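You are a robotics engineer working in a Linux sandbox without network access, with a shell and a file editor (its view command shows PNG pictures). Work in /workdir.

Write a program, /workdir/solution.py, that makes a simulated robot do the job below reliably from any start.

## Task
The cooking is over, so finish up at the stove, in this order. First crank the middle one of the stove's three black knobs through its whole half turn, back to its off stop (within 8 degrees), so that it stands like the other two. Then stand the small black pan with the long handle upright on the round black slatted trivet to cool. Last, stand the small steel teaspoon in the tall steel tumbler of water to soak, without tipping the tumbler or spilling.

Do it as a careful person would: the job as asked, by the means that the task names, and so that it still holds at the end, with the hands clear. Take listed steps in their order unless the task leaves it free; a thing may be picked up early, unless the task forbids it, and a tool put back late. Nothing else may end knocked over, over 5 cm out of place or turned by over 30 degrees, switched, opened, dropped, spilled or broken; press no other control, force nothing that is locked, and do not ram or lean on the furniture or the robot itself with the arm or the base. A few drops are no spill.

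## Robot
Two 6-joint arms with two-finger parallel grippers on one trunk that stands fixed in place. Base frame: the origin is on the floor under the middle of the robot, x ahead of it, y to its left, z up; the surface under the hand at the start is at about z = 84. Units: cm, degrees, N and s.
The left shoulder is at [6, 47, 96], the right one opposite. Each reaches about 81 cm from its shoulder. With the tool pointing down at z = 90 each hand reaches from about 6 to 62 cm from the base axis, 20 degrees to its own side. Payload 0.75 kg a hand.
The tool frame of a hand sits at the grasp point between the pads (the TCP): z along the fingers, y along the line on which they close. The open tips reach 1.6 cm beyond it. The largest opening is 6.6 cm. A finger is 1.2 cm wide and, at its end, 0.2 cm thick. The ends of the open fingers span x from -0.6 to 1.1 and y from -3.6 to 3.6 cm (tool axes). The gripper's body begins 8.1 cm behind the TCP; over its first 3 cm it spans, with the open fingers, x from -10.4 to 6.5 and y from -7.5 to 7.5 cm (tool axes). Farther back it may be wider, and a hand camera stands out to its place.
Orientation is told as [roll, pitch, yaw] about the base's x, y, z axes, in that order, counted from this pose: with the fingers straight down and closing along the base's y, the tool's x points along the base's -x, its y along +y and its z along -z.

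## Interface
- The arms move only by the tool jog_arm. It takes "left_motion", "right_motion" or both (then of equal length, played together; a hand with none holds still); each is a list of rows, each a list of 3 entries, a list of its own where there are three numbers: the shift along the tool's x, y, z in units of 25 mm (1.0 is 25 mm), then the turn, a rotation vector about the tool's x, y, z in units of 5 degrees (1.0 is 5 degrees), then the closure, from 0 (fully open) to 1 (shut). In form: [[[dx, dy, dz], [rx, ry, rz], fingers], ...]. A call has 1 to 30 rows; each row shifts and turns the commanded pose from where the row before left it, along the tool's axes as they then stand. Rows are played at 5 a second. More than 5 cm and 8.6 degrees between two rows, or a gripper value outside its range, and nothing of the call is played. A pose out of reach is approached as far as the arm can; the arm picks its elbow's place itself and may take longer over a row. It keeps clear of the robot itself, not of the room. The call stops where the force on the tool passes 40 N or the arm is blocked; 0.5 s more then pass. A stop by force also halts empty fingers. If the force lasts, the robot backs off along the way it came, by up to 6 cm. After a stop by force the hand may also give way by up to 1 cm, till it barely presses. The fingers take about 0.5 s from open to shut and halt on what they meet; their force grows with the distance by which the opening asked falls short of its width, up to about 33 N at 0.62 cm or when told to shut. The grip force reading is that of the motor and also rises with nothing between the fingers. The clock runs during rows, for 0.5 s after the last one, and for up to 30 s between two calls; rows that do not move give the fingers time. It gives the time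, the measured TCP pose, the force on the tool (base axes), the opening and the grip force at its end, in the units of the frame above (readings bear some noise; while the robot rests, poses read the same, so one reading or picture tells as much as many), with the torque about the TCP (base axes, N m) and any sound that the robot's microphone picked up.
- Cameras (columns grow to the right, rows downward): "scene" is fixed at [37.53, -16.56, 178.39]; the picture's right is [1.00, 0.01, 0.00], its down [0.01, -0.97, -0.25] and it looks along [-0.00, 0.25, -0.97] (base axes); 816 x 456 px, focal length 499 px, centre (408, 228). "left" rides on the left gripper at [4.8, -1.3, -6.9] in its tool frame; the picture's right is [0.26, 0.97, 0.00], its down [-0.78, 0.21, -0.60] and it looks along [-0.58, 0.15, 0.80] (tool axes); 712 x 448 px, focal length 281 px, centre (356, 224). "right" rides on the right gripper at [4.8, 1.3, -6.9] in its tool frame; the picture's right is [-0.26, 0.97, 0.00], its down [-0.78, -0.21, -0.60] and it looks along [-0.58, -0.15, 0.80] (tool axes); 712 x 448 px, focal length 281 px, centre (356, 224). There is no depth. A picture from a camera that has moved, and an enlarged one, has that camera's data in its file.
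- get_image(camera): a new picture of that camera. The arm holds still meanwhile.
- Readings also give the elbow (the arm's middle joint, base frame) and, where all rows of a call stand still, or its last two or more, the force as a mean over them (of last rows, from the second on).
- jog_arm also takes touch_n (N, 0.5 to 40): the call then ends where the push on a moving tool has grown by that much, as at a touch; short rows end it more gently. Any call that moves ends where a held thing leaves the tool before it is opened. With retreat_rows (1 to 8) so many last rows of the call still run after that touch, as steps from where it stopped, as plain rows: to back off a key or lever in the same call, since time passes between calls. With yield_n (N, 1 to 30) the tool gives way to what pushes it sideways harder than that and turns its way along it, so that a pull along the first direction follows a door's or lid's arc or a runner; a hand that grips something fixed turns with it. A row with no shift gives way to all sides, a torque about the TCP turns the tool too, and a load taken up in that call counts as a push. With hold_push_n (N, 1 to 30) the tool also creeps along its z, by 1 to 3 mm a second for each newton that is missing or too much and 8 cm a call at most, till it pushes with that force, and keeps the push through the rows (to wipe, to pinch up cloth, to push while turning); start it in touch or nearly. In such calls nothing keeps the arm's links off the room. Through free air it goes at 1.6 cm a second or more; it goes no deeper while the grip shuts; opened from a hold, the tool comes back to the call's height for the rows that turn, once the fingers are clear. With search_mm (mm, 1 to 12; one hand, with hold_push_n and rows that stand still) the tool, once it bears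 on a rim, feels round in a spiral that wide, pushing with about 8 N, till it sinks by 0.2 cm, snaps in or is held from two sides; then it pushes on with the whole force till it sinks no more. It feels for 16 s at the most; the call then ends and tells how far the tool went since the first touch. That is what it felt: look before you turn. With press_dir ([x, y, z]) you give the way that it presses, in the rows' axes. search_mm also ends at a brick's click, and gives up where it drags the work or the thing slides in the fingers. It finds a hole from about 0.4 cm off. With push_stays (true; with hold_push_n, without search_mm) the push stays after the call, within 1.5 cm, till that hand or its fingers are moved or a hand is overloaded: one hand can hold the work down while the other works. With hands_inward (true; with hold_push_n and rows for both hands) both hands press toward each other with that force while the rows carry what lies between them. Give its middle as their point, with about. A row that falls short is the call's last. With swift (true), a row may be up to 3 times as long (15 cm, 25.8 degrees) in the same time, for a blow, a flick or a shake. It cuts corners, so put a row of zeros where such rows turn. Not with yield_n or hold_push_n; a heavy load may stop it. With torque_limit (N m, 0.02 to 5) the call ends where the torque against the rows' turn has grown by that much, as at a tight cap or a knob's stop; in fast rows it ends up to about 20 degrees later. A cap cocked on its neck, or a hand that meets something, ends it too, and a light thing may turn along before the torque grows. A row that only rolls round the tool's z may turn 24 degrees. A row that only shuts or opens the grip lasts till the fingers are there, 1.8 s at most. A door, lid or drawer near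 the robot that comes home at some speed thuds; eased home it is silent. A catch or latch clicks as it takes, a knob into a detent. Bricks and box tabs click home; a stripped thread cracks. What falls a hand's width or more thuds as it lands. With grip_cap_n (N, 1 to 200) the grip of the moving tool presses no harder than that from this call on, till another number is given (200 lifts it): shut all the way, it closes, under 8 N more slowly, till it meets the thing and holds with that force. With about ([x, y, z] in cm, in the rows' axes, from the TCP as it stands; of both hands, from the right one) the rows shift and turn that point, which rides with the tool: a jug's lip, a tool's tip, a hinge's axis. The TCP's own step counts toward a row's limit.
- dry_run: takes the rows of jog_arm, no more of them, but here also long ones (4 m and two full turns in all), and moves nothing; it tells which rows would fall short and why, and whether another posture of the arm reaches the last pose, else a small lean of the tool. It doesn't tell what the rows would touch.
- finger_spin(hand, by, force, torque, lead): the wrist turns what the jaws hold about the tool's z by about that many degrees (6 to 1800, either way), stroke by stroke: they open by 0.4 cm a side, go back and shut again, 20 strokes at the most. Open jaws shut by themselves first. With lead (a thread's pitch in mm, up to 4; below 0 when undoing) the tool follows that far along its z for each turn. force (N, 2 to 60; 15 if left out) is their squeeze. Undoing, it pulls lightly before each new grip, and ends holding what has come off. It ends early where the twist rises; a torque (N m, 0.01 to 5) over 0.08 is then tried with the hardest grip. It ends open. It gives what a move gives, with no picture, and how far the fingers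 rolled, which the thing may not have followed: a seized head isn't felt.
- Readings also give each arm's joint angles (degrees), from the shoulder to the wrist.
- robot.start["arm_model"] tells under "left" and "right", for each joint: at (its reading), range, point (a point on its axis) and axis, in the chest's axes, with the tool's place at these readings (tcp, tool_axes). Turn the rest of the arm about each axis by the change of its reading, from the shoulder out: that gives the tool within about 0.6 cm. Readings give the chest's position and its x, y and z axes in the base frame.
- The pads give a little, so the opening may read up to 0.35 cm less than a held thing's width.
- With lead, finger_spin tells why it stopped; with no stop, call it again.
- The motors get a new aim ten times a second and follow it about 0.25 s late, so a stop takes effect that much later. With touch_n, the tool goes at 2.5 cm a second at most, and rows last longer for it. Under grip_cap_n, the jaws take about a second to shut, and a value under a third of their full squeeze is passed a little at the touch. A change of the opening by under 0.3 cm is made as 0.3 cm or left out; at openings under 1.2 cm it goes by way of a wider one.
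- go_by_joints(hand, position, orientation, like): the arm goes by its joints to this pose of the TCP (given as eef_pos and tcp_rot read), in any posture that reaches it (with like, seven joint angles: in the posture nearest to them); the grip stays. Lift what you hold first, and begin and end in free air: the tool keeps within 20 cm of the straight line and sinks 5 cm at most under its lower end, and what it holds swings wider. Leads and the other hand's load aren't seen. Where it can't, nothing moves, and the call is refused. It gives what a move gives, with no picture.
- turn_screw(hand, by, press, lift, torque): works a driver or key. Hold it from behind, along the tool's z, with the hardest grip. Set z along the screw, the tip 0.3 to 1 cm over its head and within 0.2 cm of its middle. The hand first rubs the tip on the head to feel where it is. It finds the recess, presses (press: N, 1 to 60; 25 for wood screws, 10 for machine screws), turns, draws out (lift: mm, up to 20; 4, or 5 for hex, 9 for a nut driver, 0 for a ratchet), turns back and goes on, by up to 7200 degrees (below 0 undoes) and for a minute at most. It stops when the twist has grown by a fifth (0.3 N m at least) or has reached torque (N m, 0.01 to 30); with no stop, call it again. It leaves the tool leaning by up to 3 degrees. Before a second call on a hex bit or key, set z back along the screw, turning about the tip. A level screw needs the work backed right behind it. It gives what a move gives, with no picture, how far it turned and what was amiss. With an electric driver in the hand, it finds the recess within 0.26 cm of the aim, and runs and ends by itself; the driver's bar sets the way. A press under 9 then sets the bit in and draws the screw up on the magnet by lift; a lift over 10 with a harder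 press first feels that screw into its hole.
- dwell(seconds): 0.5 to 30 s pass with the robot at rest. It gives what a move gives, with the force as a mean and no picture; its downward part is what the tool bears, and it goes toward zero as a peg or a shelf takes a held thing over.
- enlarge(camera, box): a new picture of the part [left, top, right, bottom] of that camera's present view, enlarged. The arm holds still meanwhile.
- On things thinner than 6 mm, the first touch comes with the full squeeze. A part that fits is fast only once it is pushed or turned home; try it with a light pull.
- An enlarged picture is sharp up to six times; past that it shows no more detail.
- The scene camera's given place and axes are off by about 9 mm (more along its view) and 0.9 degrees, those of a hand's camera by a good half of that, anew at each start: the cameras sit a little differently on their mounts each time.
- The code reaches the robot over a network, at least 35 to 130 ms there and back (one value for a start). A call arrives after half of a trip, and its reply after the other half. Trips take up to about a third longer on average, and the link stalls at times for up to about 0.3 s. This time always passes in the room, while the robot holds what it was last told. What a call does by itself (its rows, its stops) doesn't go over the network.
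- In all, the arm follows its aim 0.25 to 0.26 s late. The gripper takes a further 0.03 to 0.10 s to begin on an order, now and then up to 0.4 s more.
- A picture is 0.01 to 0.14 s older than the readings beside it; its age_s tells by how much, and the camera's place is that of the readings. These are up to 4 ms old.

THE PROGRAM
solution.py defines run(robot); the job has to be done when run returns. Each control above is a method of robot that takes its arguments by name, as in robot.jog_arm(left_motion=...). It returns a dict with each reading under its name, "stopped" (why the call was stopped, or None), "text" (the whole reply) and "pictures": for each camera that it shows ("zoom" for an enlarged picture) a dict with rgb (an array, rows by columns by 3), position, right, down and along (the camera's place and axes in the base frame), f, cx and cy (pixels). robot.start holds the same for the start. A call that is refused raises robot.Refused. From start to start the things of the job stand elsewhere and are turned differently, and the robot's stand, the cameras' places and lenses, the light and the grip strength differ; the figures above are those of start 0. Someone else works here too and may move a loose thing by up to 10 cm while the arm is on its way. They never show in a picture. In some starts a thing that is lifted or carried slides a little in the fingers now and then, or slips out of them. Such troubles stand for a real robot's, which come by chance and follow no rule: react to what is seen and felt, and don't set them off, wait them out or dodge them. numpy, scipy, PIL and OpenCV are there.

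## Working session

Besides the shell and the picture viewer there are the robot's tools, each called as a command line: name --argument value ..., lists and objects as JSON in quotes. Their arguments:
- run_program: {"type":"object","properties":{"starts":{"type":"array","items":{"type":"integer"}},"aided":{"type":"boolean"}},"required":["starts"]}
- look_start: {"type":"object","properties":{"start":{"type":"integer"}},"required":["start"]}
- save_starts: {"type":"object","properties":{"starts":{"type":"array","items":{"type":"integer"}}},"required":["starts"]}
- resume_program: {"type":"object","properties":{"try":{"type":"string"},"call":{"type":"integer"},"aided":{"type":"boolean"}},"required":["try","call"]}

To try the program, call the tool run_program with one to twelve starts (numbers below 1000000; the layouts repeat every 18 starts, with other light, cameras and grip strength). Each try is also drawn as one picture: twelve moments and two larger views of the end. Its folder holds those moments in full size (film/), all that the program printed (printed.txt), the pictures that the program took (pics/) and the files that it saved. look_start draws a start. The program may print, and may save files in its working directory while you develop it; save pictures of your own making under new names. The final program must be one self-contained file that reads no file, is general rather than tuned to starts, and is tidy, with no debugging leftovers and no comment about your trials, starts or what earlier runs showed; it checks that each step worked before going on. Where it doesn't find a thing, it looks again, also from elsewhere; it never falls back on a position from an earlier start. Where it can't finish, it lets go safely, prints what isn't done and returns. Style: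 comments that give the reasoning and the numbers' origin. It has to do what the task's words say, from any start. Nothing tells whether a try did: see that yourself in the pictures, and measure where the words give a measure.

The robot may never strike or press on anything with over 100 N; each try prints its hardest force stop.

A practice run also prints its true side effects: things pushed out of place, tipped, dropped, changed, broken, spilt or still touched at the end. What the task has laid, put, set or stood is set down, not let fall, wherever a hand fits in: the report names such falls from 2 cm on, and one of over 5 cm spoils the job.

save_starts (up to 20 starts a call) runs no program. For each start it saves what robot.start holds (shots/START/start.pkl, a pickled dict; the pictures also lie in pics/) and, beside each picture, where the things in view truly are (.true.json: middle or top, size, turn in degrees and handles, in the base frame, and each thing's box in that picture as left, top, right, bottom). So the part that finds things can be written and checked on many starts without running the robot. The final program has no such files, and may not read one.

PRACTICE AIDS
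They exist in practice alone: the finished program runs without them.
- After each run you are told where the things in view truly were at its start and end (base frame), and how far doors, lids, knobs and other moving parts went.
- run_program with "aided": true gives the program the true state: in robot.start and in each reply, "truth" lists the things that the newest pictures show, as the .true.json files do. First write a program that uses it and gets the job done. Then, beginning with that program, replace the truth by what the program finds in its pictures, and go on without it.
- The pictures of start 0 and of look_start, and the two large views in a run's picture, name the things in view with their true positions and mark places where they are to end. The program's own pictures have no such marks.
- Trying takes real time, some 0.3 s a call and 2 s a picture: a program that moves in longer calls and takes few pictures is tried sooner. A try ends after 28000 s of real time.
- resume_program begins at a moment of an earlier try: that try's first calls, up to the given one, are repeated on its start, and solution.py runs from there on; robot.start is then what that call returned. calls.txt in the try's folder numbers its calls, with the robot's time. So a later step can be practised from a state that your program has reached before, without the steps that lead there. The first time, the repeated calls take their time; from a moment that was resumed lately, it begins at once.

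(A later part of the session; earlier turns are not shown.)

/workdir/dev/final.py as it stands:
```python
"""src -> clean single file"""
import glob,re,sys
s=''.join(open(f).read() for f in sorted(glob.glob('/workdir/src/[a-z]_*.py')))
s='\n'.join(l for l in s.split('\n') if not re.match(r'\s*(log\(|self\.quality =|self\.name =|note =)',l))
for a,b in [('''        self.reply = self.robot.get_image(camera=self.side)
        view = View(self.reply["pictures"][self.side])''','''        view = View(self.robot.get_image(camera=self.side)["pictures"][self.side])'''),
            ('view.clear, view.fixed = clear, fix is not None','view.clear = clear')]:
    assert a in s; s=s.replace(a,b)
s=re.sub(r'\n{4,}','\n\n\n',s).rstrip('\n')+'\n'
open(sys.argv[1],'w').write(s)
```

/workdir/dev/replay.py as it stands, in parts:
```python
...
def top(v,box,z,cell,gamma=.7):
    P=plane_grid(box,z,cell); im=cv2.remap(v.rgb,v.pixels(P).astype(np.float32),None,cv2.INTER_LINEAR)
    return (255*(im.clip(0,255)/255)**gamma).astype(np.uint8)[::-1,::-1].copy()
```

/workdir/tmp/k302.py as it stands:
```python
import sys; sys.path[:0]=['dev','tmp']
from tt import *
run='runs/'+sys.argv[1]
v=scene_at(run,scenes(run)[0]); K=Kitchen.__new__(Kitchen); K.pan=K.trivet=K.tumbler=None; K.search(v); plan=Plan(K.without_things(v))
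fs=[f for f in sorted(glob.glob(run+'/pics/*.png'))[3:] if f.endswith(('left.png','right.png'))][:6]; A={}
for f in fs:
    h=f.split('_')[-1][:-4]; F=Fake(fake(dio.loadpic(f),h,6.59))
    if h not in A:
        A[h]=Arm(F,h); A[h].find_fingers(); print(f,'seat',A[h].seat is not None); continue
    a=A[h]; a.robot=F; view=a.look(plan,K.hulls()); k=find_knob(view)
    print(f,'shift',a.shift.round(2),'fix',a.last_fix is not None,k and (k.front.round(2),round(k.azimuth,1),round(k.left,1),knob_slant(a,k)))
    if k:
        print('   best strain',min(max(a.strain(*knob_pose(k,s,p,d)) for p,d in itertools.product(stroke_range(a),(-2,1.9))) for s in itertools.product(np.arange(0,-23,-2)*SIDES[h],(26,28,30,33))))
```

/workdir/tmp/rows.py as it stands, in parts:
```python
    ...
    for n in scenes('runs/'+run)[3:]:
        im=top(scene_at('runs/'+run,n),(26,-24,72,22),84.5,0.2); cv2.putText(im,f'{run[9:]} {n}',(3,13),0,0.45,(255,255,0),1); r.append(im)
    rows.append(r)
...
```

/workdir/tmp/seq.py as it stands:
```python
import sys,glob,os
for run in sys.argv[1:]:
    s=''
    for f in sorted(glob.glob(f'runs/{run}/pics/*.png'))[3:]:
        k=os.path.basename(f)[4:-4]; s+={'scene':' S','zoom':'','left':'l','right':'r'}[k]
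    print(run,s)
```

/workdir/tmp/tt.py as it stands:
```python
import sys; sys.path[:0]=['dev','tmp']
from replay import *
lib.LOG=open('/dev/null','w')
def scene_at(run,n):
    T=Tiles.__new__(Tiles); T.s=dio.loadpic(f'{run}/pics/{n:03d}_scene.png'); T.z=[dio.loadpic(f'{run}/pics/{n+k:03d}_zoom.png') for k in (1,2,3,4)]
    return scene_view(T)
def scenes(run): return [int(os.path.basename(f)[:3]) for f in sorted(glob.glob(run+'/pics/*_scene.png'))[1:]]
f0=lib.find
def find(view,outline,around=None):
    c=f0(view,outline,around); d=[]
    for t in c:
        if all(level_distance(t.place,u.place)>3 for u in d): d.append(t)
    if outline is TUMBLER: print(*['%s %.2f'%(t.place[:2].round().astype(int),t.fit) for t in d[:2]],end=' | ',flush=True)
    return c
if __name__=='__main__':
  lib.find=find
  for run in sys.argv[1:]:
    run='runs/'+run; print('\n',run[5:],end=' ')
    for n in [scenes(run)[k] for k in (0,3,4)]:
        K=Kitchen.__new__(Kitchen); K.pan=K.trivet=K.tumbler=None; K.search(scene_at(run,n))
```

View /workdir/tmp/m.png

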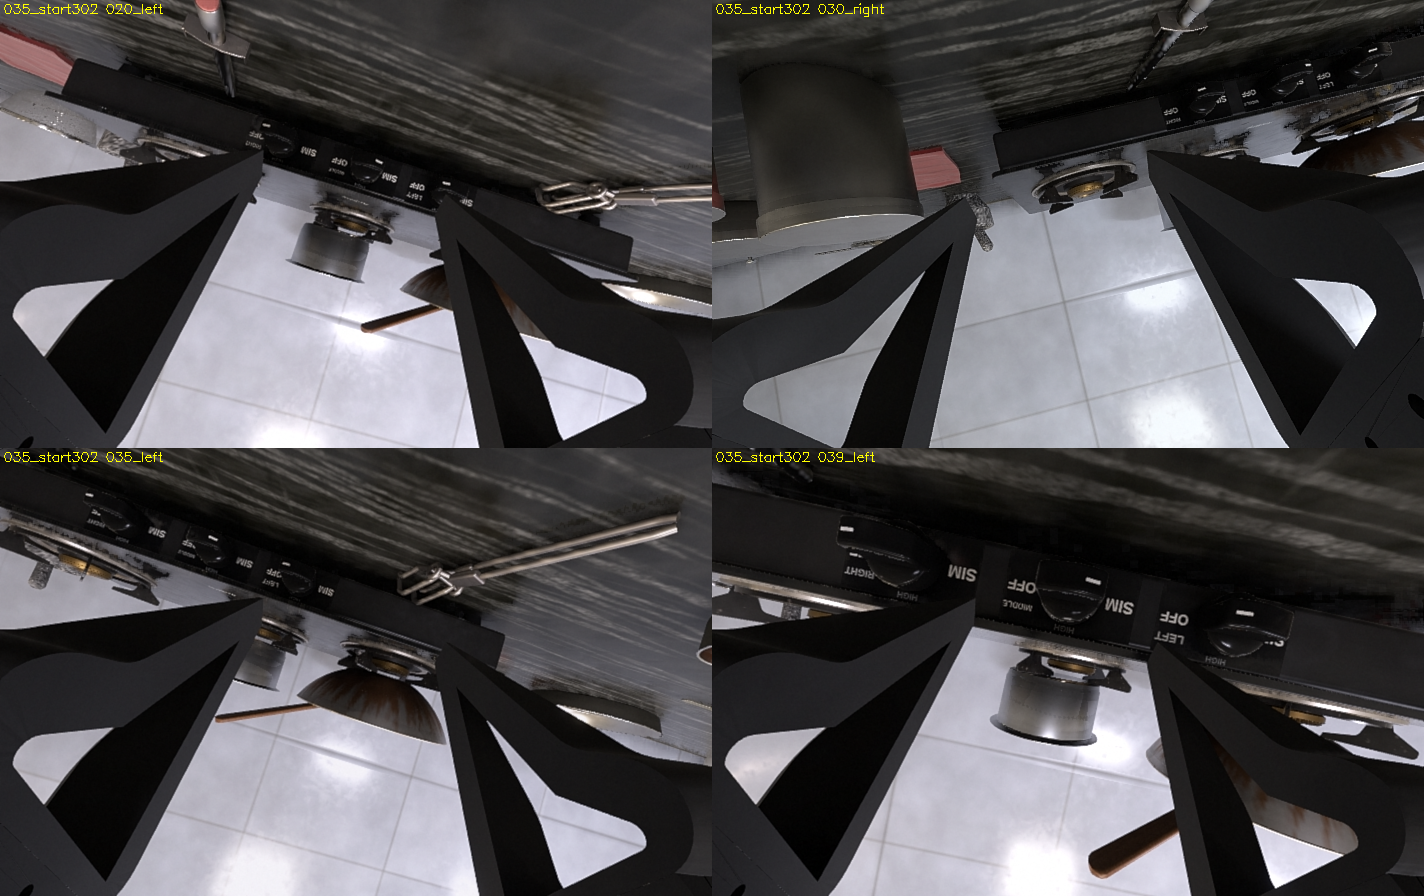

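```bash
cd /workdir && for r in $(cd runs; ls -d 0[23]*_start*); do n=${r#*start}; if [ $((n%18)) = 14 ]; then echo $r; fi; done; for r in 025_start32 030_start104; do python3 tmp/k302.py $r 2>&1 | cut -c1-200; done
```

```text
021_start14
022_start14
025_start32
030_start104
035_start302
runs/025_start32/pics/011_left.png seat True
runs/025_start32/pics/015_left.png shift [0. 0. 0.] fix False None
runs/025_start32/pics/021_right.png seat True
runs/025_start32/pics/025_right.png shift [-0.53 -0.49 -1.11] fix True (array([74.69, 17.  , 88.8 ]), -0.8, 178.5, None)
   best strain 5.900896544367921
runs/025_start32/pics/031_left.png shift [ 0.05  0.81 -0.78] fix True (array([75.52, 16.46, 88.48]), -0.6, 179.4, (-12, 26))
   best strain 0.9512223457802619
runs/025_start32/pics/035_left.png shift [ 0.04  1.65 -1.01] fix True (array([74.94, 16.97, 88.69]), -0.5, 179.8, (-12, 26))
   best strain 0.8467249809054991
runs/030_start104/pics/016_left.png seat True
runs/030_start104/pics/020_left.png shift [0. 0. 0.] fix False None
runs/030_start104/pics/026_right.png seat True
runs/030_start104/pics/030_right.png shift [-0.52 -1.3  -0.19] fix True None
runs/030_start104/pics/035_left.png shift [ 1.17  0.73 -0.53] fix True (array([76.43, 16.12, 88.76]), -1.4, 179.5, (-12, 26))
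   best strain 0.942550057049127
runs/030_start104/pics/039_left.png shift [ 1.06  1.15 -0.83] fix True (array([76.02, 16.37, 88.94]), -1.1, 179.9, (-12, 26))
   best strain 0.8818134801389537
```

```bash
cd /workdir && python3 dev/final.py solution.py && python3 tmp/unused.py solution.py; awk 'length>120' solution.py | wc -l; python3 -m py_compile solution.py && cp solution.py tmp/final_v3.py && diff tmp/final_v2.py solution.py
```

```text
local candidates score
local candidates score
undefined []
0
731c731,732
<     """The pan, turned to where its handle fits best: a bright steel neck, then a black grip."""
---
>     """The pan, turned to where its handle fits best. A slat of the trivet and a streak of the grain
>     may have the same edges, but only the handle has a bright steel neck, an even grip and an end."""
733,737c734,741
<     field = edge_field(view.grey, view.clear > 0, 1.0)
<     fits = outline_fits(view, field, PAN_HANDLE, np.tile(pan.place, (len(axes), 1)), axes)
<     neck, grip = (view.sample(pan.place + (part[:, 0] * [1, 0, 1]) @ axes.transpose(0, 2, 1))[0].mean(1)
<                   for part in PAN_HANDLE)
<     fits += 0.4 * np.tanh(neck - grip)
---
>     field, places = edge_field(view.grey, view.clear > 0, 1.0), np.tile(pan.place, (len(axes), 1))
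>     neck, left, right, grip = (view.sample(pan.place + points @ axes.transpose(0, 2, 1))[0] for points in (
>         *(np.linspace([7.2, y, 4.35], [9.4, y, 4.85], 6) for y in (0, 0.9, -0.9)), PAN_HANDLE[1][:, 0] * [1, 0, 1]))
>     darker = grip.mean(1), np.maximum(left.mean(1), right.mean(1))
>     ends = [outline_fits(view, field, [strokes(np.linspace([x, -0.5, 6.1], [x, 0.5, 6.1], 4))], places, axes)
>             for x in PAN_LENGTH + np.linspace(-0.3, 0.3, 5)]  # the pan's place is that much in doubt
>     fits = outline_fits(view, field, PAN_HANDLE, places, axes) - grip.std(1)
>     fits += 0.4 * np.tanh(neck.mean(1) - darker).sum(0) + 0.3 * np.max(ends, 0)
```

run_program --starts '[313,314,315,316,317,318,319,320,321,322,323,324]' --aided false

```text
start 313: the program ran to its end; ended at 402 s after 254 calls; force stops 0; side effects: none; picture: runs/036_start313/film.png
truly, at the start (base frame, cm): middle gas knob middle [72.7, 12.4, 88.9], turned to 180.0 degrees (shut 0.0, open 180.0); small black tempering pan middle [42.0, -1.8, 87.3], turned -90.0 degrees; trivet top [38.0, 28.0, 85.8], turned -90.0 degrees; teaspoon middle [55.0, -5.0, 84.7], turned -90.0 degrees; steel tumbler middle [44.0, -17.0, 89.2], turned -90.0 degrees; trivet middle [38.0, 28.0, 84.9], turned -90.0 degrees; lighter plunger middle [60.1, -3.6, 85.0], slid to -0.0 (shut 0.0, open 1.4); kitchen scale middle [40.0, -42.0, 84.9], turned -86.0 degrees
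truly, at the end (base frame, cm): middle gas knob middle [72.7, 12.4, 88.9], turned to -0.0 degrees (shut 0.0, open 180.0); small black tempering pan middle [41.7, 28.3, 89.1], turned 1.0 degrees; trivet top [38.0, 28.0, 85.8], turned -90.0 degrees; teaspoon middle [40.6, 3.3, 84.7], turned 23.0 degrees; trivet middle [38.0, 28.0, 84.9], turned -90.0 degrees; steel tumbler middle [44.0, -17.0, 89.2], turned -90.0 degrees; kitchen scale tare button middle [31.8, -48.1, 85.9], slid to -0.0 (shut 0.0, open 0.2); kitchen scale middle [40.0, -42.0, 84.9], turned -86.0 degrees
truly, parts that move: middle gas knob turns from 0 (shut) to 180 (open) degrees: 180 at the start, -0 to 180 on the way, -0 at the end; lighter plunger slides from 0 (shut) to 14 (open) mm: -0 at the start, -0 to -0 on the way, -0 at the end; kitchen scale tare button slides from 0 (shut) to 2 (open) mm: -0 at the start, -0 to -0 on the way, -0 at the end; left gas knob turns from 0 (shut) to 180 (open) degrees: -0 at the start, -0 to -0 on the way, -0 at the end; pot tongs handle turns from -6 (shut) to 35 (open) degrees: -6 at the start, -6 to -6 on the way, -6 at the end; right gas knob turns from 0 (shut) to 180 (open) degrees: -0 at the start, -0 to -0 on the way, -0 at the end; top drawer slides from 0 (shut) to 475 (open) mm: 0 at the start, 0 to 0 on the way, 0 at the end
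Not done: stand the teaspoon in the tumbler. Troubles: the spoon is no longer where it was seen; the spoon has slipped out of the fingers.

start 314: the program ran to its end; ended at 365 s after 216 calls; force stops 0; side effects: none; picture: runs/036_start314/film.png
truly, at the start (base frame, cm): middle gas knob middle [72.7, 12.4, 88.9], turned to 180.0 degrees (shut 0.0, open 180.0); small black tempering pan middle [42.0, -1.8, 87.3], turned -90.0 degrees; trivet top [38.0, 28.0, 85.8], turned -90.0 degrees; teaspoon middle [55.0, -5.0, 84.7], turned -90.0 degrees; steel tumbler middle [44.0, -17.0, 89.2], turned -90.0 degrees; trivet middle [38.0, 28.0, 84.9], turned -90.0 degrees; lighter plunger middle [60.1, -3.6, 85.0], slid to -0.0 (shut 0.0, open 1.4); kitchen scale middle [40.0, -42.0, 84.9], turned -86.0 degrees; steel gas lighter middle [68.0, -5.5, 84.9], turned 166.0 degrees; kitchen scale tare button middle [31.8, -48.1, 85.9], slid to -0.0 (shut 0.0, open 0.2); left gas knob middle [72.7, 23.3, 88.9], turned to -0.0 degrees (shut 0.0, open 180.0); pot tongs handle middle [66.0, 40.9, 85.3], turned to -6.0 degrees (shut -6.0, open 35.0); steel pot tongs middle [63.6, 42.2, 85.6], turned 151.0 degrees; tall steel besan tin lid middle [65.0, -40.0, 96.5], turned -90.0 degrees; right gas knob middle [72.7, 1.2, 88.9], turned to -0.0 degrees (shut 0.0, open 180.0); tall steel besan tin middle [65.0, -40.0, 90.5], turned -90.0 degrees
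truly, at the end (base frame, cm): middle gas knob middle [72.7, 12.4, 88.9], turned to -0.0 degrees (shut 0.0, open 180.0); small black tempering pan middle [42.1, 27.4, 89.1], turned 0.0 degrees; trivet top [38.0, 28.0, 85.8], turned -90.0 degrees; teaspoon middle [44.9, -18.1, 90.8], turned 121.0 degrees; tumbler top [44.0, -17.0, 84.4], turned -90.0 degrees; trivet middle [38.0, 28.0, 84.9], turned -90.0 degrees; steel tumbler middle [44.0, -17.0, 89.2], turned -90.0 degrees; kitchen scale tare button middle [31.8, -48.1, 85.9], slid to -0.0 (shut 0.0, open 0.2); kitchen scale middle [40.0, -42.0, 84.9], turned -86.0 degrees
truly, parts that move: middle gas knob turns from 0 (shut) to 180 (open) degrees: 180 at the start, -0 to 180 on the way, -0 at the end; lighter plunger slides from 0 (shut) to 14 (open) mm: -0 at the start, -0 to -0 on the way, -0 at the end; kitchen scale tare button slides from 0 (shut) to 2 (open) mm: -0 at the start, -0 to -0 on the way, -0 at the end; left gas knob turns from 0 (shut) to 180 (open) degrees: -0 at the start, -0 to -0 on the way, -0 at the end; pot tongs handle turns from -6 (shut) to 35 (open) degrees: -6 at the start, -6 to -6 on the way, -6 at the end; right gas knob turns from 0 (shut) to 180 (open) degrees: -0 at the start, -0 to -0 on the way, -0 at the end
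All done.

start 315: the program ran to its end; ended at 288 s after 175 calls; force stops 0; side effects: none; picture: runs/036_start315/film.png
truly, at the start (base frame, cm): middle gas knob middle [72.7, 12.4, 88.9], turned to 180.0 degrees (shut 0.0, open 180.0); small black tempering pan middle [42.0, -1.7, 87.3], turned -90.0 degrees; trivet top [38.0, 28.0, 85.8], turned -90.0 degrees; teaspoon middle [55.0, -5.0, 84.7], turned -90.0 degrees; steel tumbler middle [44.0, -17.0, 89.2], turned -90.0 degrees; trivet middle [38.0, 28.0, 84.9], turned -90.0 degrees; lighter plunger middle [60.1, -3.6, 85.0], slid to -0.0 (shut 0.0, open 1.4); kitchen scale middle [40.0, -42.0, 84.9], turned -86.0 degrees; steel gas lighter middle [68.0, -5.5, 84.9], turned 166.0 degrees; pot tongs handle middle [66.0, 40.9, 85.3], turned to -6.0 degrees (shut -6.0, open 35.0); steel pot tongs middle [63.6, 42.2, 85.6], turned 151.0 degrees; left gas knob middle [72.7, 23.3, 88.9], turned to -0.0 degrees (shut 0.0, open 180.0); kitchen scale tare button middle [31.8, -48.1, 85.9], slid to -0.0 (shut 0.0, open 0.2); right gas knob middle [72.7, 1.2, 88.9], turned to -0.0 degrees (shut 0.0, open 180.0); tall steel besan tin lid middle [65.0, -40.0, 96.5], turned -90.0 degrees; tall steel besan tin middle [65.0, -40.0, 90.5], turned -90.0 degrees
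truly, at the end (base frame, cm): middle gas knob middle [72.7, 12.4, 88.9], turned to -0.0 degrees (shut 0.0, open 180.0); small black tempering pan middle [42.1, 28.0, 89.1], turned -1.0 degrees; trivet top [38.0, 28.0, 85.8], turned -90.0 degrees; teaspoon middle [46.2, -17.1, 91.2], turned 178.0 degrees; tumbler top [44.0, -17.0, 84.4], turned -90.0 degrees; trivet middle [38.0, 28.0, 84.9], turned -90.0 degrees; steel tumbler middle [44.0, -17.0, 89.2], turned -90.0 degrees; kitchen scale tare button middle [31.8, -48.1, 85.9], slid to -0.0 (shut 0.0, open 0.2); kitchen scale middle [40.0, -42.0, 84.9], turned -86.0 degrees
truly, parts that move: middle gas knob turns from 0 (shut) to 180 (open) degrees: 180 at the start, -0 to 180 on the way, -0 at the end; lighter plunger slides from 0 (shut) to 14 (open) mm: -0 at the start, -0 to -0 on the way, -0 at the end; pot tongs handle turns from -6 (shut) to 35 (open) degrees: -6 at the start, -6 to -6 on the way, -6 at the end; left gas knob turns from 0 (shut) to 180 (open) degrees: -0 at the start, -0 to -0 on the way, -0 at the end; kitchen scale tare button slides from 0 (shut) to 2 (open) mm: -0 at the start, -0 to -0 on the way, -0 at the end; right gas knob turns from 0 (shut) to 180 (open) degrees: -0 at the start, -0 to -0 on the way, -0 at the end
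All done.

start 316: the program ran to its end; ended at 313 s after 186 calls; force stops 0; side effects: none; picture: runs/036_start316/film.png
truly, at the start (base frame, cm): middle gas knob middle [72.7, 12.4, 88.9], turned to 180.0 degrees (shut 0.0, open 180.0); small black tempering pan middle [42.0, -1.8, 87.3], turned -90.0 degrees; trivet top [38.0, 28.0, 85.8], turned -90.0 degrees; teaspoon middle [55.0, -5.0, 84.7], turned -90.0 degrees; tumbler top [44.0, -17.0, 84.4], turned -90.0 degrees; trivet middle [38.0, 28.0, 84.9], turned -90.0 degrees; steel tumbler middle [44.0, -17.0, 89.2], turned -90.0 degrees; lighter plunger middle [60.1, -3.6, 85.0], slid to -0.0 (shut 0.0, open 1.4); left gas knob middle [72.7, 23.3, 88.9], turned to -0.0 degrees (shut 0.0, open 180.0); pot tongs handle middle [66.0, 40.9, 85.3], turned to -6.0 degrees (shut -6.0, open 35.0); steel pot tongs middle [63.6, 42.2, 85.6], turned 151.0 degrees; kitchen scale middle [40.0, -42.0, 84.9], turned -86.0 degrees; right gas knob middle [72.7, 1.2, 88.9], turned to -0.0 degrees (shut 0.0, open 180.0); steel gas lighter middle [68.0, -5.5, 84.9], turned 166.0 degrees
truly, at the end (base frame, cm): middle gas knob middle [72.7, 12.4, 88.9], turned to -0.0 degrees (shut 0.0, open 180.0); small black tempering pan middle [41.9, 27.8, 89.1], turned 0.0 degrees; trivet top [38.0, 28.0, 85.8], turned -90.0 degrees; teaspoon middle [46.0, -17.2, 91.1], turned 176.0 degrees; tumbler top [44.0, -17.0, 84.4], turned -90.0 degrees; trivet middle [38.0, 28.0, 84.9], turned -90.0 degrees; steel tumbler middle [44.0, -17.0, 89.2], turned -90.0 degrees; kitchen scale tare button middle [31.8, -48.1, 85.9], slid to -0.0 (shut 0.0, open 0.2); kitchen scale middle [40.0, -42.0, 84.9], turned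 -86.0 degrees
truly, parts that move: middle gas knob turns from 0 (shut) to 180 (open) degrees: 180 at the start, -0 to 180 on the way, -0 at the end; lighter plunger slides from 0 (shut) to 14 (open) mm: -0 at the start, -0 to -0 on the way, -0 at the end; left gas knob turns from 0 (shut) to 180 (open) degrees: -0 at the start, -0 to -0 on the way, -0 at the end; pot tongs handle turns from -6 (shut) to 35 (open) degrees: -6 at the start, -6 to -6 on the way, -6 at the end; right gas knob turns from 0 (shut) to 180 (open) degrees: -0 at the start, -0 to -0 on the way, -0 at the end; kitchen scale tare button slides from 0 (shut) to 2 (open) mm: -0 at the start, -0 to -0 on the way, -0 at the end
All done.

start 317: the program ran to its end; ended at 359 s after 222 calls; force stops 0; side effects: none; picture: runs/036_start317/film.png
truly, at the start (base frame, cm): middle gas knob middle [72.7, 12.4, 88.9], turned to 180.0 degrees (shut 0.0, open 180.0); small black tempering pan middle [42.0, -1.8, 87.3], turned -90.0 degrees; trivet top [38.0, 28.0, 85.8], turned -90.0 degrees; teaspoon middle [55.0, -5.0, 84.7], turned -90.0 degrees; tumbler top [44.0, -17.0, 84.4], turned -90.0 degrees; steel tumbler middle [44.0, -17.0, 89.2], turned -90.0 degrees; trivet middle [38.0, 28.0, 84.9], turned -90.0 degrees; lighter plunger middle [60.1, -3.6, 85.0], slid to -0.0 (shut 0.0, open 1.4); kitchen scale middle [40.0, -42.0, 84.9], turned -86.0 degrees; steel gas lighter middle [68.0, -5.5, 84.9], turned 166.0 degrees; kitchen scale tare button middle [31.8, -48.1, 85.9], slid to -0.0 (shut 0.0, open 0.2); tall steel besan tin lid middle [65.0, -40.0, 96.5], turned -90.0 degrees; right gas knob middle [72.7, 1.2, 88.9], turned to -0.0 degrees (shut 0.0, open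 180.0); tall steel besan tin middle [65.0, -40.0, 90.5], turned -90.0 degrees
truly, at the end (base frame, cm): middle gas knob middle [72.7, 12.4, 88.9], turned to 0.1 degrees (shut 0.0, open 180.0); small black tempering pan middle [42.7, 29.1, 89.1], turned 10.0 degrees; trivet top [38.0, 28.0, 85.8], turned -90.0 degrees; teaspoon middle [45.7, -17.3, 91.0], turned 173.0 degrees; tumbler top [44.0, -17.0, 84.4], turned -90.0 degrees; trivet middle [38.0, 28.0, 84.9], turned -90.0 degrees; steel tumbler middle [44.0, -17.0, 89.2], turned -90.0 degrees; kitchen scale tare button middle [31.8, -48.1, 85.9], slid to -0.0 (shut 0.0, open 0.2); kitchen scale middle [40.0, -42.0, 84.9], turned -86.0 degrees
truly, parts that move: middle gas knob turns from 0 (shut) to 180 (open) degrees: 180 at the start, 0.1 to 180 on the way, 0.1 at the end; lighter plunger slides from 0 (shut) to 14 (open) mm: -0 at the start, -0 to -0 on the way, -0 at the end; kitchen scale tare button slides from 0 (shut) to 2 (open) mm: -0 at the start, -0 to -0 on the way, -0 at the end; right gas knob turns from 0 (shut) to 180 (open) degrees: -0 at the start, -0 to -0 on the way, -0 at the end; left gas knob turns from 0 (shut) to 180 (open) degrees: -0 at the start, -0 to -0 on the way, -0 at the end; pot tongs handle turns from -6 (shut) to 35 (open) degrees: -6 at the start, -6 to -6 on the way, -6 at the end
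All done.

start 318: the program ran to its end; ended at 378 s after 232 calls; force stops 0; side effects: none; picture: runs/036_start318/film.png
truly, at the start (base frame, cm): middle gas knob middle [72.7, 12.4, 88.9], turned to 180.0 degrees (shut 0.0, open 180.0); small black tempering pan middle [42.0, -1.8, 87.3], turned -90.0 degrees; trivet top [38.0, 28.0, 85.8], turned -90.0 degrees; teaspoon middle [55.0, -5.0, 84.7], turned -90.0 degrees; steel tumbler middle [44.0, -17.0, 89.2], turned -90.0 degrees; trivet middle [38.0, 28.0, 84.9], turned -90.0 degrees; lighter plunger middle [60.1, -3.6, 85.0], slid to -0.0 (shut 0.0, open 1.4); kitchen scale middle [40.0, -42.0, 84.9], turned -86.0 degrees; steel gas lighter middle [68.0, -5.5, 84.9], turned 166.0 degrees; pot tongs handle middle [66.0, 40.9, 85.3], turned to -6.0 degrees (shut -6.0, open 35.0); steel pot tongs middle [63.6, 42.2, 85.6], turned 151.0 degrees; left gas knob middle [72.7, 23.3, 88.9], turned to -0.0 degrees (shut 0.0, open 180.0); tall steel besan tin lid middle [65.0, -40.0, 96.5], turned -90.0 degrees; right gas knob middle [72.7, 1.2, 88.9], turned to -0.0 degrees (shut 0.0, open 180.0)
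truly, at the end (base frame, cm): middle gas knob middle [72.7, 12.4, 88.9], turned to -0.0 degrees (shut 0.0, open 180.0); small black tempering pan middle [41.7, 27.2, 89.1], turned -1.0 degrees; trivet top [38.0, 28.0, 85.8], turned -90.0 degrees; teaspoon middle [45.7, -17.0, 91.0], turned 179.0 degrees; tumbler top [44.0, -17.0, 84.4], turned -90.0 degrees; trivet middle [38.0, 28.0, 84.9], turned -90.0 degrees; steel tumbler middle [44.0, -17.0, 89.2], turned -90.0 degrees; kitchen scale tare button middle [31.8, -48.1, 85.9], slid to -0.0 (shut 0.0, open 0.2); kitchen scale middle [40.0, -42.0, 84.9], turned -86.0 degrees
truly, parts that move: middle gas knob turns from 0 (shut) to 180 (open) degrees: 180 at the start, -0 to 180 on the way, -0 at the end; lighter plunger slides from 0 (shut) to 14 (open) mm: -0 at the start, -0 to -0 on the way, -0 at the end; pot tongs handle turns from -6 (shut) to 35 (open) degrees: -6 at the start, -6 to -6 on the way, -6 at the end; left gas knob turns from 0 (shut) to 180 (open) degrees: -0 at the start, -0 to -0 on the way, -0 at the end; right gas knob turns from 0 (shut) to 180 (open) degrees: -0 at the start, -0 to -0 on the way, -0 at the end; kitchen scale tare button slides from 0 (shut) to 2 (open) mm: -0 at the start, -0 to -0 on the way, -0 at the end
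All done.

start 319: the program ran to its end; ended at 285 s after 175 calls; force stops 0; side effects: none; picture: runs/036_start319/film.png
truly, at the start (base frame, cm): middle gas knob middle [72.7, 17.4, 88.9], turned to 180.0 degrees (shut 0.0, open 180.0); small black tempering pan middle [42.0, 3.2, 87.3], turned -90.0 degrees; trivet top [38.0, 33.0, 85.8], turned -90.0 degrees; teaspoon middle [55.0, 0.0, 84.7], turned -90.0 degrees; tumbler top [44.0, -12.0, 84.4], turned -90.0 degrees; steel tumbler middle [44.0, -12.0, 89.2], turned -90.0 degrees; trivet middle [38.0, 33.0, 84.9], turned -90.0 degrees; lighter plunger middle [60.1, 1.4, 85.0], slid to -0.0 (shut 0.0, open 1.4); steel gas lighter middle [68.0, -0.5, 84.9], turned 166.0 degrees; kitchen scale middle [40.0, -37.0, 84.9], turned -86.0 degrees; right gas knob middle [72.7, 6.2, 88.9], turned to -0.0 degrees (shut 0.0, open 180.0); kitchen scale tare button middle [31.8, -43.1, 85.9], slid to -0.0 (shut 0.0, open 0.2); tall steel besan tin lid middle [65.0, -35.0, 96.5], turned -90.0 degrees; tall steel besan tin middle [65.0, -35.0, 90.5], turned -90.0 degrees
truly, at the end (base frame, cm): middle gas knob middle [72.7, 17.4, 88.9], turned to -0.0 degrees (shut 0.0, open 180.0); small black tempering pan middle [42.1, 32.8, 89.1], turned -1.0 degrees; trivet top [38.0, 33.0, 85.8], turned -90.0 degrees; teaspoon middle [46.0, -12.1, 91.1], turned 175.0 degrees; tumbler top [44.0, -12.0, 84.4], turned -90.0 degrees; trivet middle [38.0, 33.0, 84.9], turned -90.0 degrees; steel tumbler middle [44.0, -12.0, 89.2], turned -90.0 degrees; kitchen scale tare button middle [31.8, -43.1, 85.9], slid to -0.0 (shut 0.0, open 0.2); kitchen scale middle [40.0, -37.0, 84.9], turned -86.0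 degrees
truly, parts that move: middle gas knob turns from 0 (shut) to 180 (open) degrees: 180 at the start, -0 to 180 on the way, -0 at the end; lighter plunger slides from 0 (shut) to 14 (open) mm: -0 at the start, -0 to -0 on the way, -0 at the end; right gas knob turns from 0 (shut) to 180 (open) degrees: -0 at the start, -0 to -0 on the way, -0 at the end; kitchen scale tare button slides from 0 (shut) to 2 (open) mm: -0 at the start, -0 to -0 on the way, -0 at the end; left gas knob turns from 0 (shut) to 180 (open) degrees: -0 at the start, -0 to -0 on the way, -0 at the end; pot tongs handle turns from -6 (shut) to 35 (open) degrees: -6 at the start, -6 to -6 on the way, -6 at the end
All done.

start 320: the program ran to its end; ended at 297 s after 186 calls; force stops 0; side effects: none; picture: runs/036_start320/film.png
truly, at the start (base frame, cm): middle gas knob middle [77.7, 17.4, 88.9], turned to 180.0 degrees (shut 0.0, open 180.0); small black tempering pan middle [47.0, 3.2, 87.3], turned -90.0 degrees; trivet top [43.0, 33.0, 85.8], turned -90.0 degrees; teaspoon middle [60.0, 0.0, 84.7], turned -90.0 degrees; tumbler top [49.0, -12.0, 84.4], turned -90.0 degrees; steel tumbler middle [49.0, -12.0, 89.2], turned -90.0 degrees; trivet middle [43.0, 33.0, 84.9], turned -90.0 degrees; kitchen scale middle [45.0, -37.0, 84.9], turned -86.0 degrees; kitchen scale tare button middle [36.8, -43.1, 85.9], slid to -0.0 (shut 0.0, open 0.2); lighter plunger middle [65.1, 1.4, 85.0], slid to -0.0 (shut 0.0, open 1.4)
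truly, at the end (base frame, cm): middle gas knob middle [77.7, 17.4, 88.9], turned to -0.0 degrees (shut 0.0, open 180.0); small black tempering pan middle [46.7, 33.4, 89.1], turned 1.0 degrees; trivet top [43.0, 33.0, 85.8], turned -90.0 degrees; teaspoon middle [50.8, -11.8, 91.0], turned -175.0 degrees; tumbler top [49.0, -12.0, 84.4], turned -90.0 degrees; trivet middle [43.0, 33.0, 84.9], turned -90.0 degrees; steel tumbler middle [49.0, -12.0, 89.2], turned -90.0 degrees; kitchen scale tare button middle [36.8, -43.1, 85.9], slid to -0.0 (shut 0.0, open 0.2); kitchen scale middle [45.0, -37.0, 84.9], turned -86.0 degrees
truly, parts that move: middle gas knob turns from 0 (shut) to 180 (open) degrees: 180 at the start, -0 to 180 on the way, -0 at the end; kitchen scale tare button slides from 0 (shut) to 2 (open) mm: -0 at the start, -0 to -0 on the way, -0 at the end; lighter plunger slides from 0 (shut) to 14 (open) mm: -0 at the start, -0 to -0 on the way, -0 at the end; left gas knob turns from 0 (shut) to 180 (open) degrees: -0 at the start, -0 to -0 on the way, -0 at the end; right gas knob turns from 0 (shut) to 180 (open) degrees: -0 at the start, -0 to -0 on the way, -0 at the end; top drawer slides from 0 (shut) to 475 (open) mm: 0 at the start, 0 to 0 on the way, 0 at the end; pot tongs handle turns from -6 (shut) to 35 (open) degrees: -6 at the start, -6 to -6 on the way, -6 at the end
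All done.

start 321: the program ran to its end; ended at 301 s after 176 calls; force stops 0; side effects: none; picture: runs/036_start321/film.png
truly, at the start (base frame, cm): middle gas knob middle [72.7, 12.4, 88.9], turned to 180.0 degrees (shut 0.0, open 180.0); small black tempering pan middle [42.0, -1.7, 87.3], turned -90.0 degrees; trivet top [38.0, 28.0, 85.8], turned -90.0 degrees; teaspoon middle [55.0, -5.0, 84.7], turned -90.0 degrees; tumbler top [44.0, -17.0, 84.4], turned -90.0 degrees; steel tumbler middle [44.0, -17.0, 89.2], turned -90.0 degrees; trivet middle [38.0, 28.0, 84.9], turned -90.0 degrees; lighter plunger middle [60.1, -3.6, 85.0], slid to -0.0 (shut 0.0, open 1.4); kitchen scale middle [40.0, -42.0, 84.9], turned -86.0 degrees; kitchen scale tare button middle [31.8, -48.1, 85.9], slid to -0.0 (shut 0.0, open 0.2)
truly, at the end (base frame, cm): middle gas knob middle [72.7, 12.4, 88.9], turned to -0.0 degrees (shut 0.0, open 180.0); small black tempering pan middle [42.4, 28.3, 89.1], turned 3.0 degrees; trivet top [38.0, 28.0, 85.8], turned -90.0 degrees; teaspoon middle [43.8, -15.0, 91.0], turned -87.0 degrees; tumbler top [44.0, -17.0, 84.4], turned -90.0 degrees; trivet middle [38.0, 28.0, 84.9], turned -90.0 degrees; steel tumbler middle [44.0, -17.0, 89.2], turned -90.0 degrees; kitchen scale tare button middle [31.8, -48.1, 85.9], slid to -0.0 (shut 0.0, open 0.2); kitchen scale middle [40.0, -42.0, 84.9], turned -86.0 degrees
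truly, parts that move: middle gas knob turns from 0 (shut) to 180 (open) degrees: 180 at the start, -0 to 180 on the way, -0 at the end; lighter plunger slides from 0 (shut) to 14 (open) mm: -0 at the start, -0 to -0 on the way, -0 at the end; kitchen scale tare button slides from 0 (shut) to 2 (open) mm: -0 at the start, -0 to -0 on the way, -0 at the end; left gas knob turns from 0 (shut) to 180 (open) degrees: -0 at the start, -0 to -0 on the way, -0 at the end; pot tongs handle turns from -6 (shut) to 35 (open) degrees: -6 at the start, -6 to -6 on the way, -6 at the end; right gas knob turns from 0 (shut) to 180 (open) degrees: -0 at the start, -0 to -0 on the way, -0 at the end; left cupboard door turns from 0 (shut) to 108 (open) degrees: 0 at the start, 0 to 0 on the way, 0 at the end
All done.

start 322: the program ran to its end; ended at 288 s after 175 calls; force stops 1, the hardest at 40 N; side effects: none; picture: runs/036_start322/film.png
truly, at the start (base frame, cm): middle gas knob middle [72.7, 17.4, 88.9], turned to 180.0 degrees (shut 0.0, open 180.0); small black tempering pan middle [42.0, 3.3, 87.3], turned -90.0 degrees; trivet top [38.0, 33.0, 85.8], turned -90.0 degrees; teaspoon middle [55.0, 0.0, 84.7], turned -90.0 degrees; steel tumbler middle [44.0, -12.0, 89.2], turned -90.0 degrees; trivet middle [38.0, 33.0, 84.9], turned -90.0 degrees; kitchen scale middle [40.0, -37.0, 84.9], turned -86.0 degrees; lighter plunger middle [60.1, 1.4, 85.0], slid to -0.0 (shut 0.0, open 1.4); kitchen scale tare button middle [31.8, -43.1, 85.9], slid to -0.0 (shut 0.0, open 0.2); steel gas lighter middle [68.0, -0.5, 84.9], turned 166.0 degrees; left gas knob middle [72.7, 28.3, 88.9], turned to -0.0 degrees (shut 0.0, open 180.0); tall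 steel besan tin lid middle [65.0, -35.0, 96.5], turned -90.0 degrees; pot tongs handle middle [66.0, 45.9, 85.3], turned to -6.0 degrees (shut -6.0, open 35.0); steel pot tongs middle [63.6, 47.2, 85.6], turned 151.0 degrees; tall steel besan tin middle [65.0, -35.0, 90.5], turned -90.0 degrees; right gas knob middle [72.7, 6.2, 88.9], turned to -0.0 degrees (shut 0.0, open 180.0)
truly, at the end (base frame, cm): middle gas knob middle [72.7, 17.4, 88.9], turned to -0.0 degrees (shut 0.0, open 180.0); small black tempering pan middle [42.8, 32.7, 89.1], turned 3.0 degrees; trivet top [38.0, 33.0, 85.8], turned -90.0 degrees; teaspoon middle [44.3, -13.5, 90.7], turned 100.0 degrees; tumbler top [44.0, -12.0, 84.4], turned -90.0 degrees; steel tumbler middle [44.0, -12.0, 89.2], turned -90.0 degrees; trivet middle [38.0, 33.0, 84.9], turned -90.0 degrees; kitchen scale tare button middle [31.8, -43.1, 85.9], slid to -0.0 (shut 0.0, open 0.2); kitchen scale middle [40.0, -37.0, 84.9], turned -86.0 degrees
truly, parts that move: middle gas knob turns from 0 (shut) to 180 (open) degrees: 180 at the start, -0 to 180 on the way, -0 at the end; lighter plunger slides from 0 (shut) to 14 (open) mm: -0 at the start, -0 to -0 on the way, -0 at the end; kitchen scale tare button slides from 0 (shut) to 2 (open) mm: -0 at the start, -0 to -0 on the way, -0 at the end; left gas knob turns from 0 (shut) to 180 (open) degrees: -0 at the start, -0 to -0 on the way, -0 at the end; pot tongs handle turns from -6 (shut) to 35 (open) degrees: -6 at the start, -6 to -6 on the way, -6 at the end; right gas knob turns from 0 (shut) to 180 (open) degrees: -0 at the start, -0 to -0 on the way, -0 at the end
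All done.

start 323: the program ran to its end; ended at 328 s after 198 calls; force stops 0; side effects: none; picture: runs/036_start323/film.png
truly, at the start (base frame, cm): middle gas knob middle [72.7, 12.4, 88.9], turned to 180.0 degrees (shut 0.0, open 180.0); small black tempering pan middle [42.0, -1.7, 87.3], turned -90.0 degrees; trivet top [38.0, 28.0, 85.8], turned -90.0 degrees; teaspoon middle [55.0, -5.0, 84.7], turned -90.0 degrees; tumbler top [44.0, -17.0, 84.4], turned -90.0 degrees; steel tumbler middle [44.0, -17.0, 89.2], turned -90.0 degrees; trivet middle [38.0, 28.0, 84.9], turned -90.0 degrees; lighter plunger middle [60.1, -3.6, 85.0], slid to -0.0 (shut 0.0, open 1.4); kitchen scale middle [40.0, -42.0, 84.9], turned -86.0 degrees; kitchen scale tare button middle [31.8, -48.1, 85.9], slid to -0.0 (shut 0.0, open 0.2)
truly, at the end (base frame, cm): middle gas knob middle [72.7, 12.4, 88.9], turned to 0.0 degrees (shut 0.0, open 180.0); small black tempering pan middle [42.2, 28.2, 89.1], turned 0.0 degrees; trivet top [38.0, 28.0, 85.8], turned -90.0 degrees; teaspoon middle [46.0, -16.8, 91.1], turned -165.0 degrees; tumbler top [44.0, -17.0, 84.4], turned -90.0 degrees; trivet middle [38.0, 28.0, 84.9], turned -90.0 degrees; steel tumbler middle [44.0, -17.0, 89.2], turned -90.0 degrees; kitchen scale tare button middle [31.8, -48.1, 85.9], slid to -0.0 (shut 0.0, open 0.2); kitchen scale middle [40.0, -42.0, 84.9], turned -86.0 degrees
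truly, parts that move: middle gas knob turns from 0 (shut) to 180 (open) degrees: 180 at the start, -0 to 180 on the way, 0 at the end; lighter plunger slides from 0 (shut) to 14 (open) mm: -0 at the start, -0 to -0 on the way, -0 at the end; kitchen scale tare button slides from 0 (shut) to 2 (open) mm: -0 at the start, -0 to -0 on the way, -0 at the end; left gas knob turns from 0 (shut) to 180 (open) degrees: -0 at the start, -0 to -0 on the way, -0 at the end; right gas knob turns from 0 (shut) to 180 (open) degrees: -0 at the start, -0 to -0 on the way, -0 at the end; pot tongs handle turns from -6 (shut) to 35 (open) degrees: -6 at the start, -6 to -6 on the way, -6 at the end; top drawer slides from 0 (shut) to 475 (open) mm: 0 at the start, 0 to 0 on the way, 0 at the end
All done.

start 324: the program ran to its end; ended at 345 s after 212 calls; force stops 0; side effects: none; picture: runs/036_start324/film.png
truly, at the start (base frame, cm): middle gas knob middle [72.7, 12.4, 88.9], turned to 180.0 degrees (shut 0.0, open 180.0); small black tempering pan middle [42.0, -1.8, 87.3], turned -90.0 degrees; trivet top [38.0, 28.0, 85.8], turned -90.0 degrees; teaspoon middle [55.0, -5.0, 84.7], turned -90.0 degrees; tumbler top [44.0, -17.0, 84.4], turned -90.0 degrees; steel tumbler middle [44.0, -17.0, 89.2], turned -90.0 degrees; trivet middle [38.0, 28.0, 84.9], turned -90.0 degrees; lighter plunger middle [60.1, -3.6, 85.0], slid to -0.0 (shut 0.0, open 1.4); kitchen scale middle [40.0, -42.0, 84.9], turned -86.0 degrees
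truly, at the end (base frame, cm): middle gas knob middle [72.7, 12.4, 88.9], turned to 0.1 degrees (shut 0.0, open 180.0); small black tempering pan middle [42.1, 27.8, 89.1], turned 0.0 degrees; trivet top [38.0, 28.0, 85.8], turned -90.0 degrees; teaspoon middle [45.9, -17.1, 91.1], turned -179.0 degrees; tumbler top [44.0, -17.0, 84.4], turned -90.0 degrees; trivet middle [38.0, 28.0, 84.9], turned -90.0 degrees; steel tumbler middle [44.0, -17.0, 89.2], turned -90.0 degrees; kitchen scale tare button middle [31.8, -48.1, 85.9], slid to -0.0 (shut 0.0, open 0.2); kitchen scale middle [40.0, -42.0, 84.9], turned -86.0 degrees
truly, parts that move: middle gas knob turns from 0 (shut) to 180 (open) degrees: 180 at the start, -0 to 180 on the way, 0.1 at the end; lighter plunger slides from 0 (shut) to 14 (open) mm: -0 at the start, -0 to -0 on the way, -0 at the end; kitchen scale tare button slides from 0 (shut) to 2 (open) mm: -0 at the start, -0 to -0 on the way, -0 at the end; left gas knob turns from 0 (shut) to 180 (open) degrees: -0 at the start, -0 to -0 on the way, -0 at the end; right gas knob turns from 0 (shut) to 180 (open) degrees: -0 at the start, -0 to -0 on the way, -0 at the end; pot tongs handle turns from -6 (shut) to 35 (open) degrees: -6 at the start, -6 to -6 on the way, -6 at the end; left cupboard door turns from 0 (shut) to 108 (open) degrees: 0 at the start, 0 to 0 on the way, 0 at the end
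All done.
```

```bash
cd /workdir; python3 tmp/seq.py $(cd runs; ls -d 036_start*); cat > tmp/rows2.py <<'E'
import sys; sys.path[:0]=['dev','tmp']
from tt import *
run=sys.argv[2]; r=[]
for n in scenes('runs/'+run)[3:]:
    im=top(scene_at('runs/'+run,n),(26,-24,72,22),84.5,0.15); cv2.putText(im,f'{run[9:]} {n}',(3,13),0,0.45,(255,255,0),1); r.append(im)
r+=[r[0]*0]*(-len(r)%5)
cv2.imwrite(sys.argv[1],np.vstack([np.hstack(r[i:i+5]) for i in range(0,len(r),5)])[...,::-1])
E
python3 tmp/rows2.py tmp/rows.png 036_start313; ls runs/036_start313/pics | grep -E "(left|right|scene).png" | tr '\n' ' '
```

```text
036_start313  Sllllll Slllllllll S Sllllll S Sll Slll Srrr Sl Sl Sl Sl Sl
036_start314  Sllllll Sllllllll S Slllll Srrr Srr Srrrlrll S
036_start315  Sllllll Sllllllll S Slllll Srrrrlrll S
036_start316  Slllllll Sllllllll S Slllll Srrrrlrll S
036_start317  Sllllll Sllllllll S Slllll Srrr Srr Srrrlrlrll S
036_start318  Sllllll Sllllllll S Sllllll S Sllll Slll Srrrrlrll S
036_start319  Sllllll Sllllllll S Slllll Srrrrlrll S
036_start320  Sllrrlllll Sllllllll S Slllll Srrrlrll S
036_start321  Sllllll Sllllllll S Slllll Srrrrlrll S
036_start322  Sllllll Sllllllll S Slllll Srrrrlrll S
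036_start323  Sllllll Sllllllll S Slll Slllll Srrrrlrll S
036_start324  Sllllll Sllllllll S Sll Slll Slllll Srrrrlrll S
000_left.png 000_right.png 000_scene.png 003_scene.png 016_left.png 020_left.png 024_left.png 038_left.png 053_left.png 068_left.png 072_scene.png 081_left.png 084_left.png 092_left.png 096_left.png 098_left.png 101_left.png 103_left.png 106_left.png 108_left.png 109_scene.png 121_scene.png 130_left.png 132_left.png 140_left.png 143_left.png 145_left.png 147_left.png 148_scene.png 160_scene.png 169_left.png 172_left.png 175_scene.png 184_left.png 187_left.png 197_left.png 204_scene.png 211_right.png 216_right.png 219_right.png 231_scene.png 239_left.png 243_scene.png 251_left.png 255_scene.png 263_left.png 266_scene.png 274_left.png 277_scene.png 286_left.png 
```

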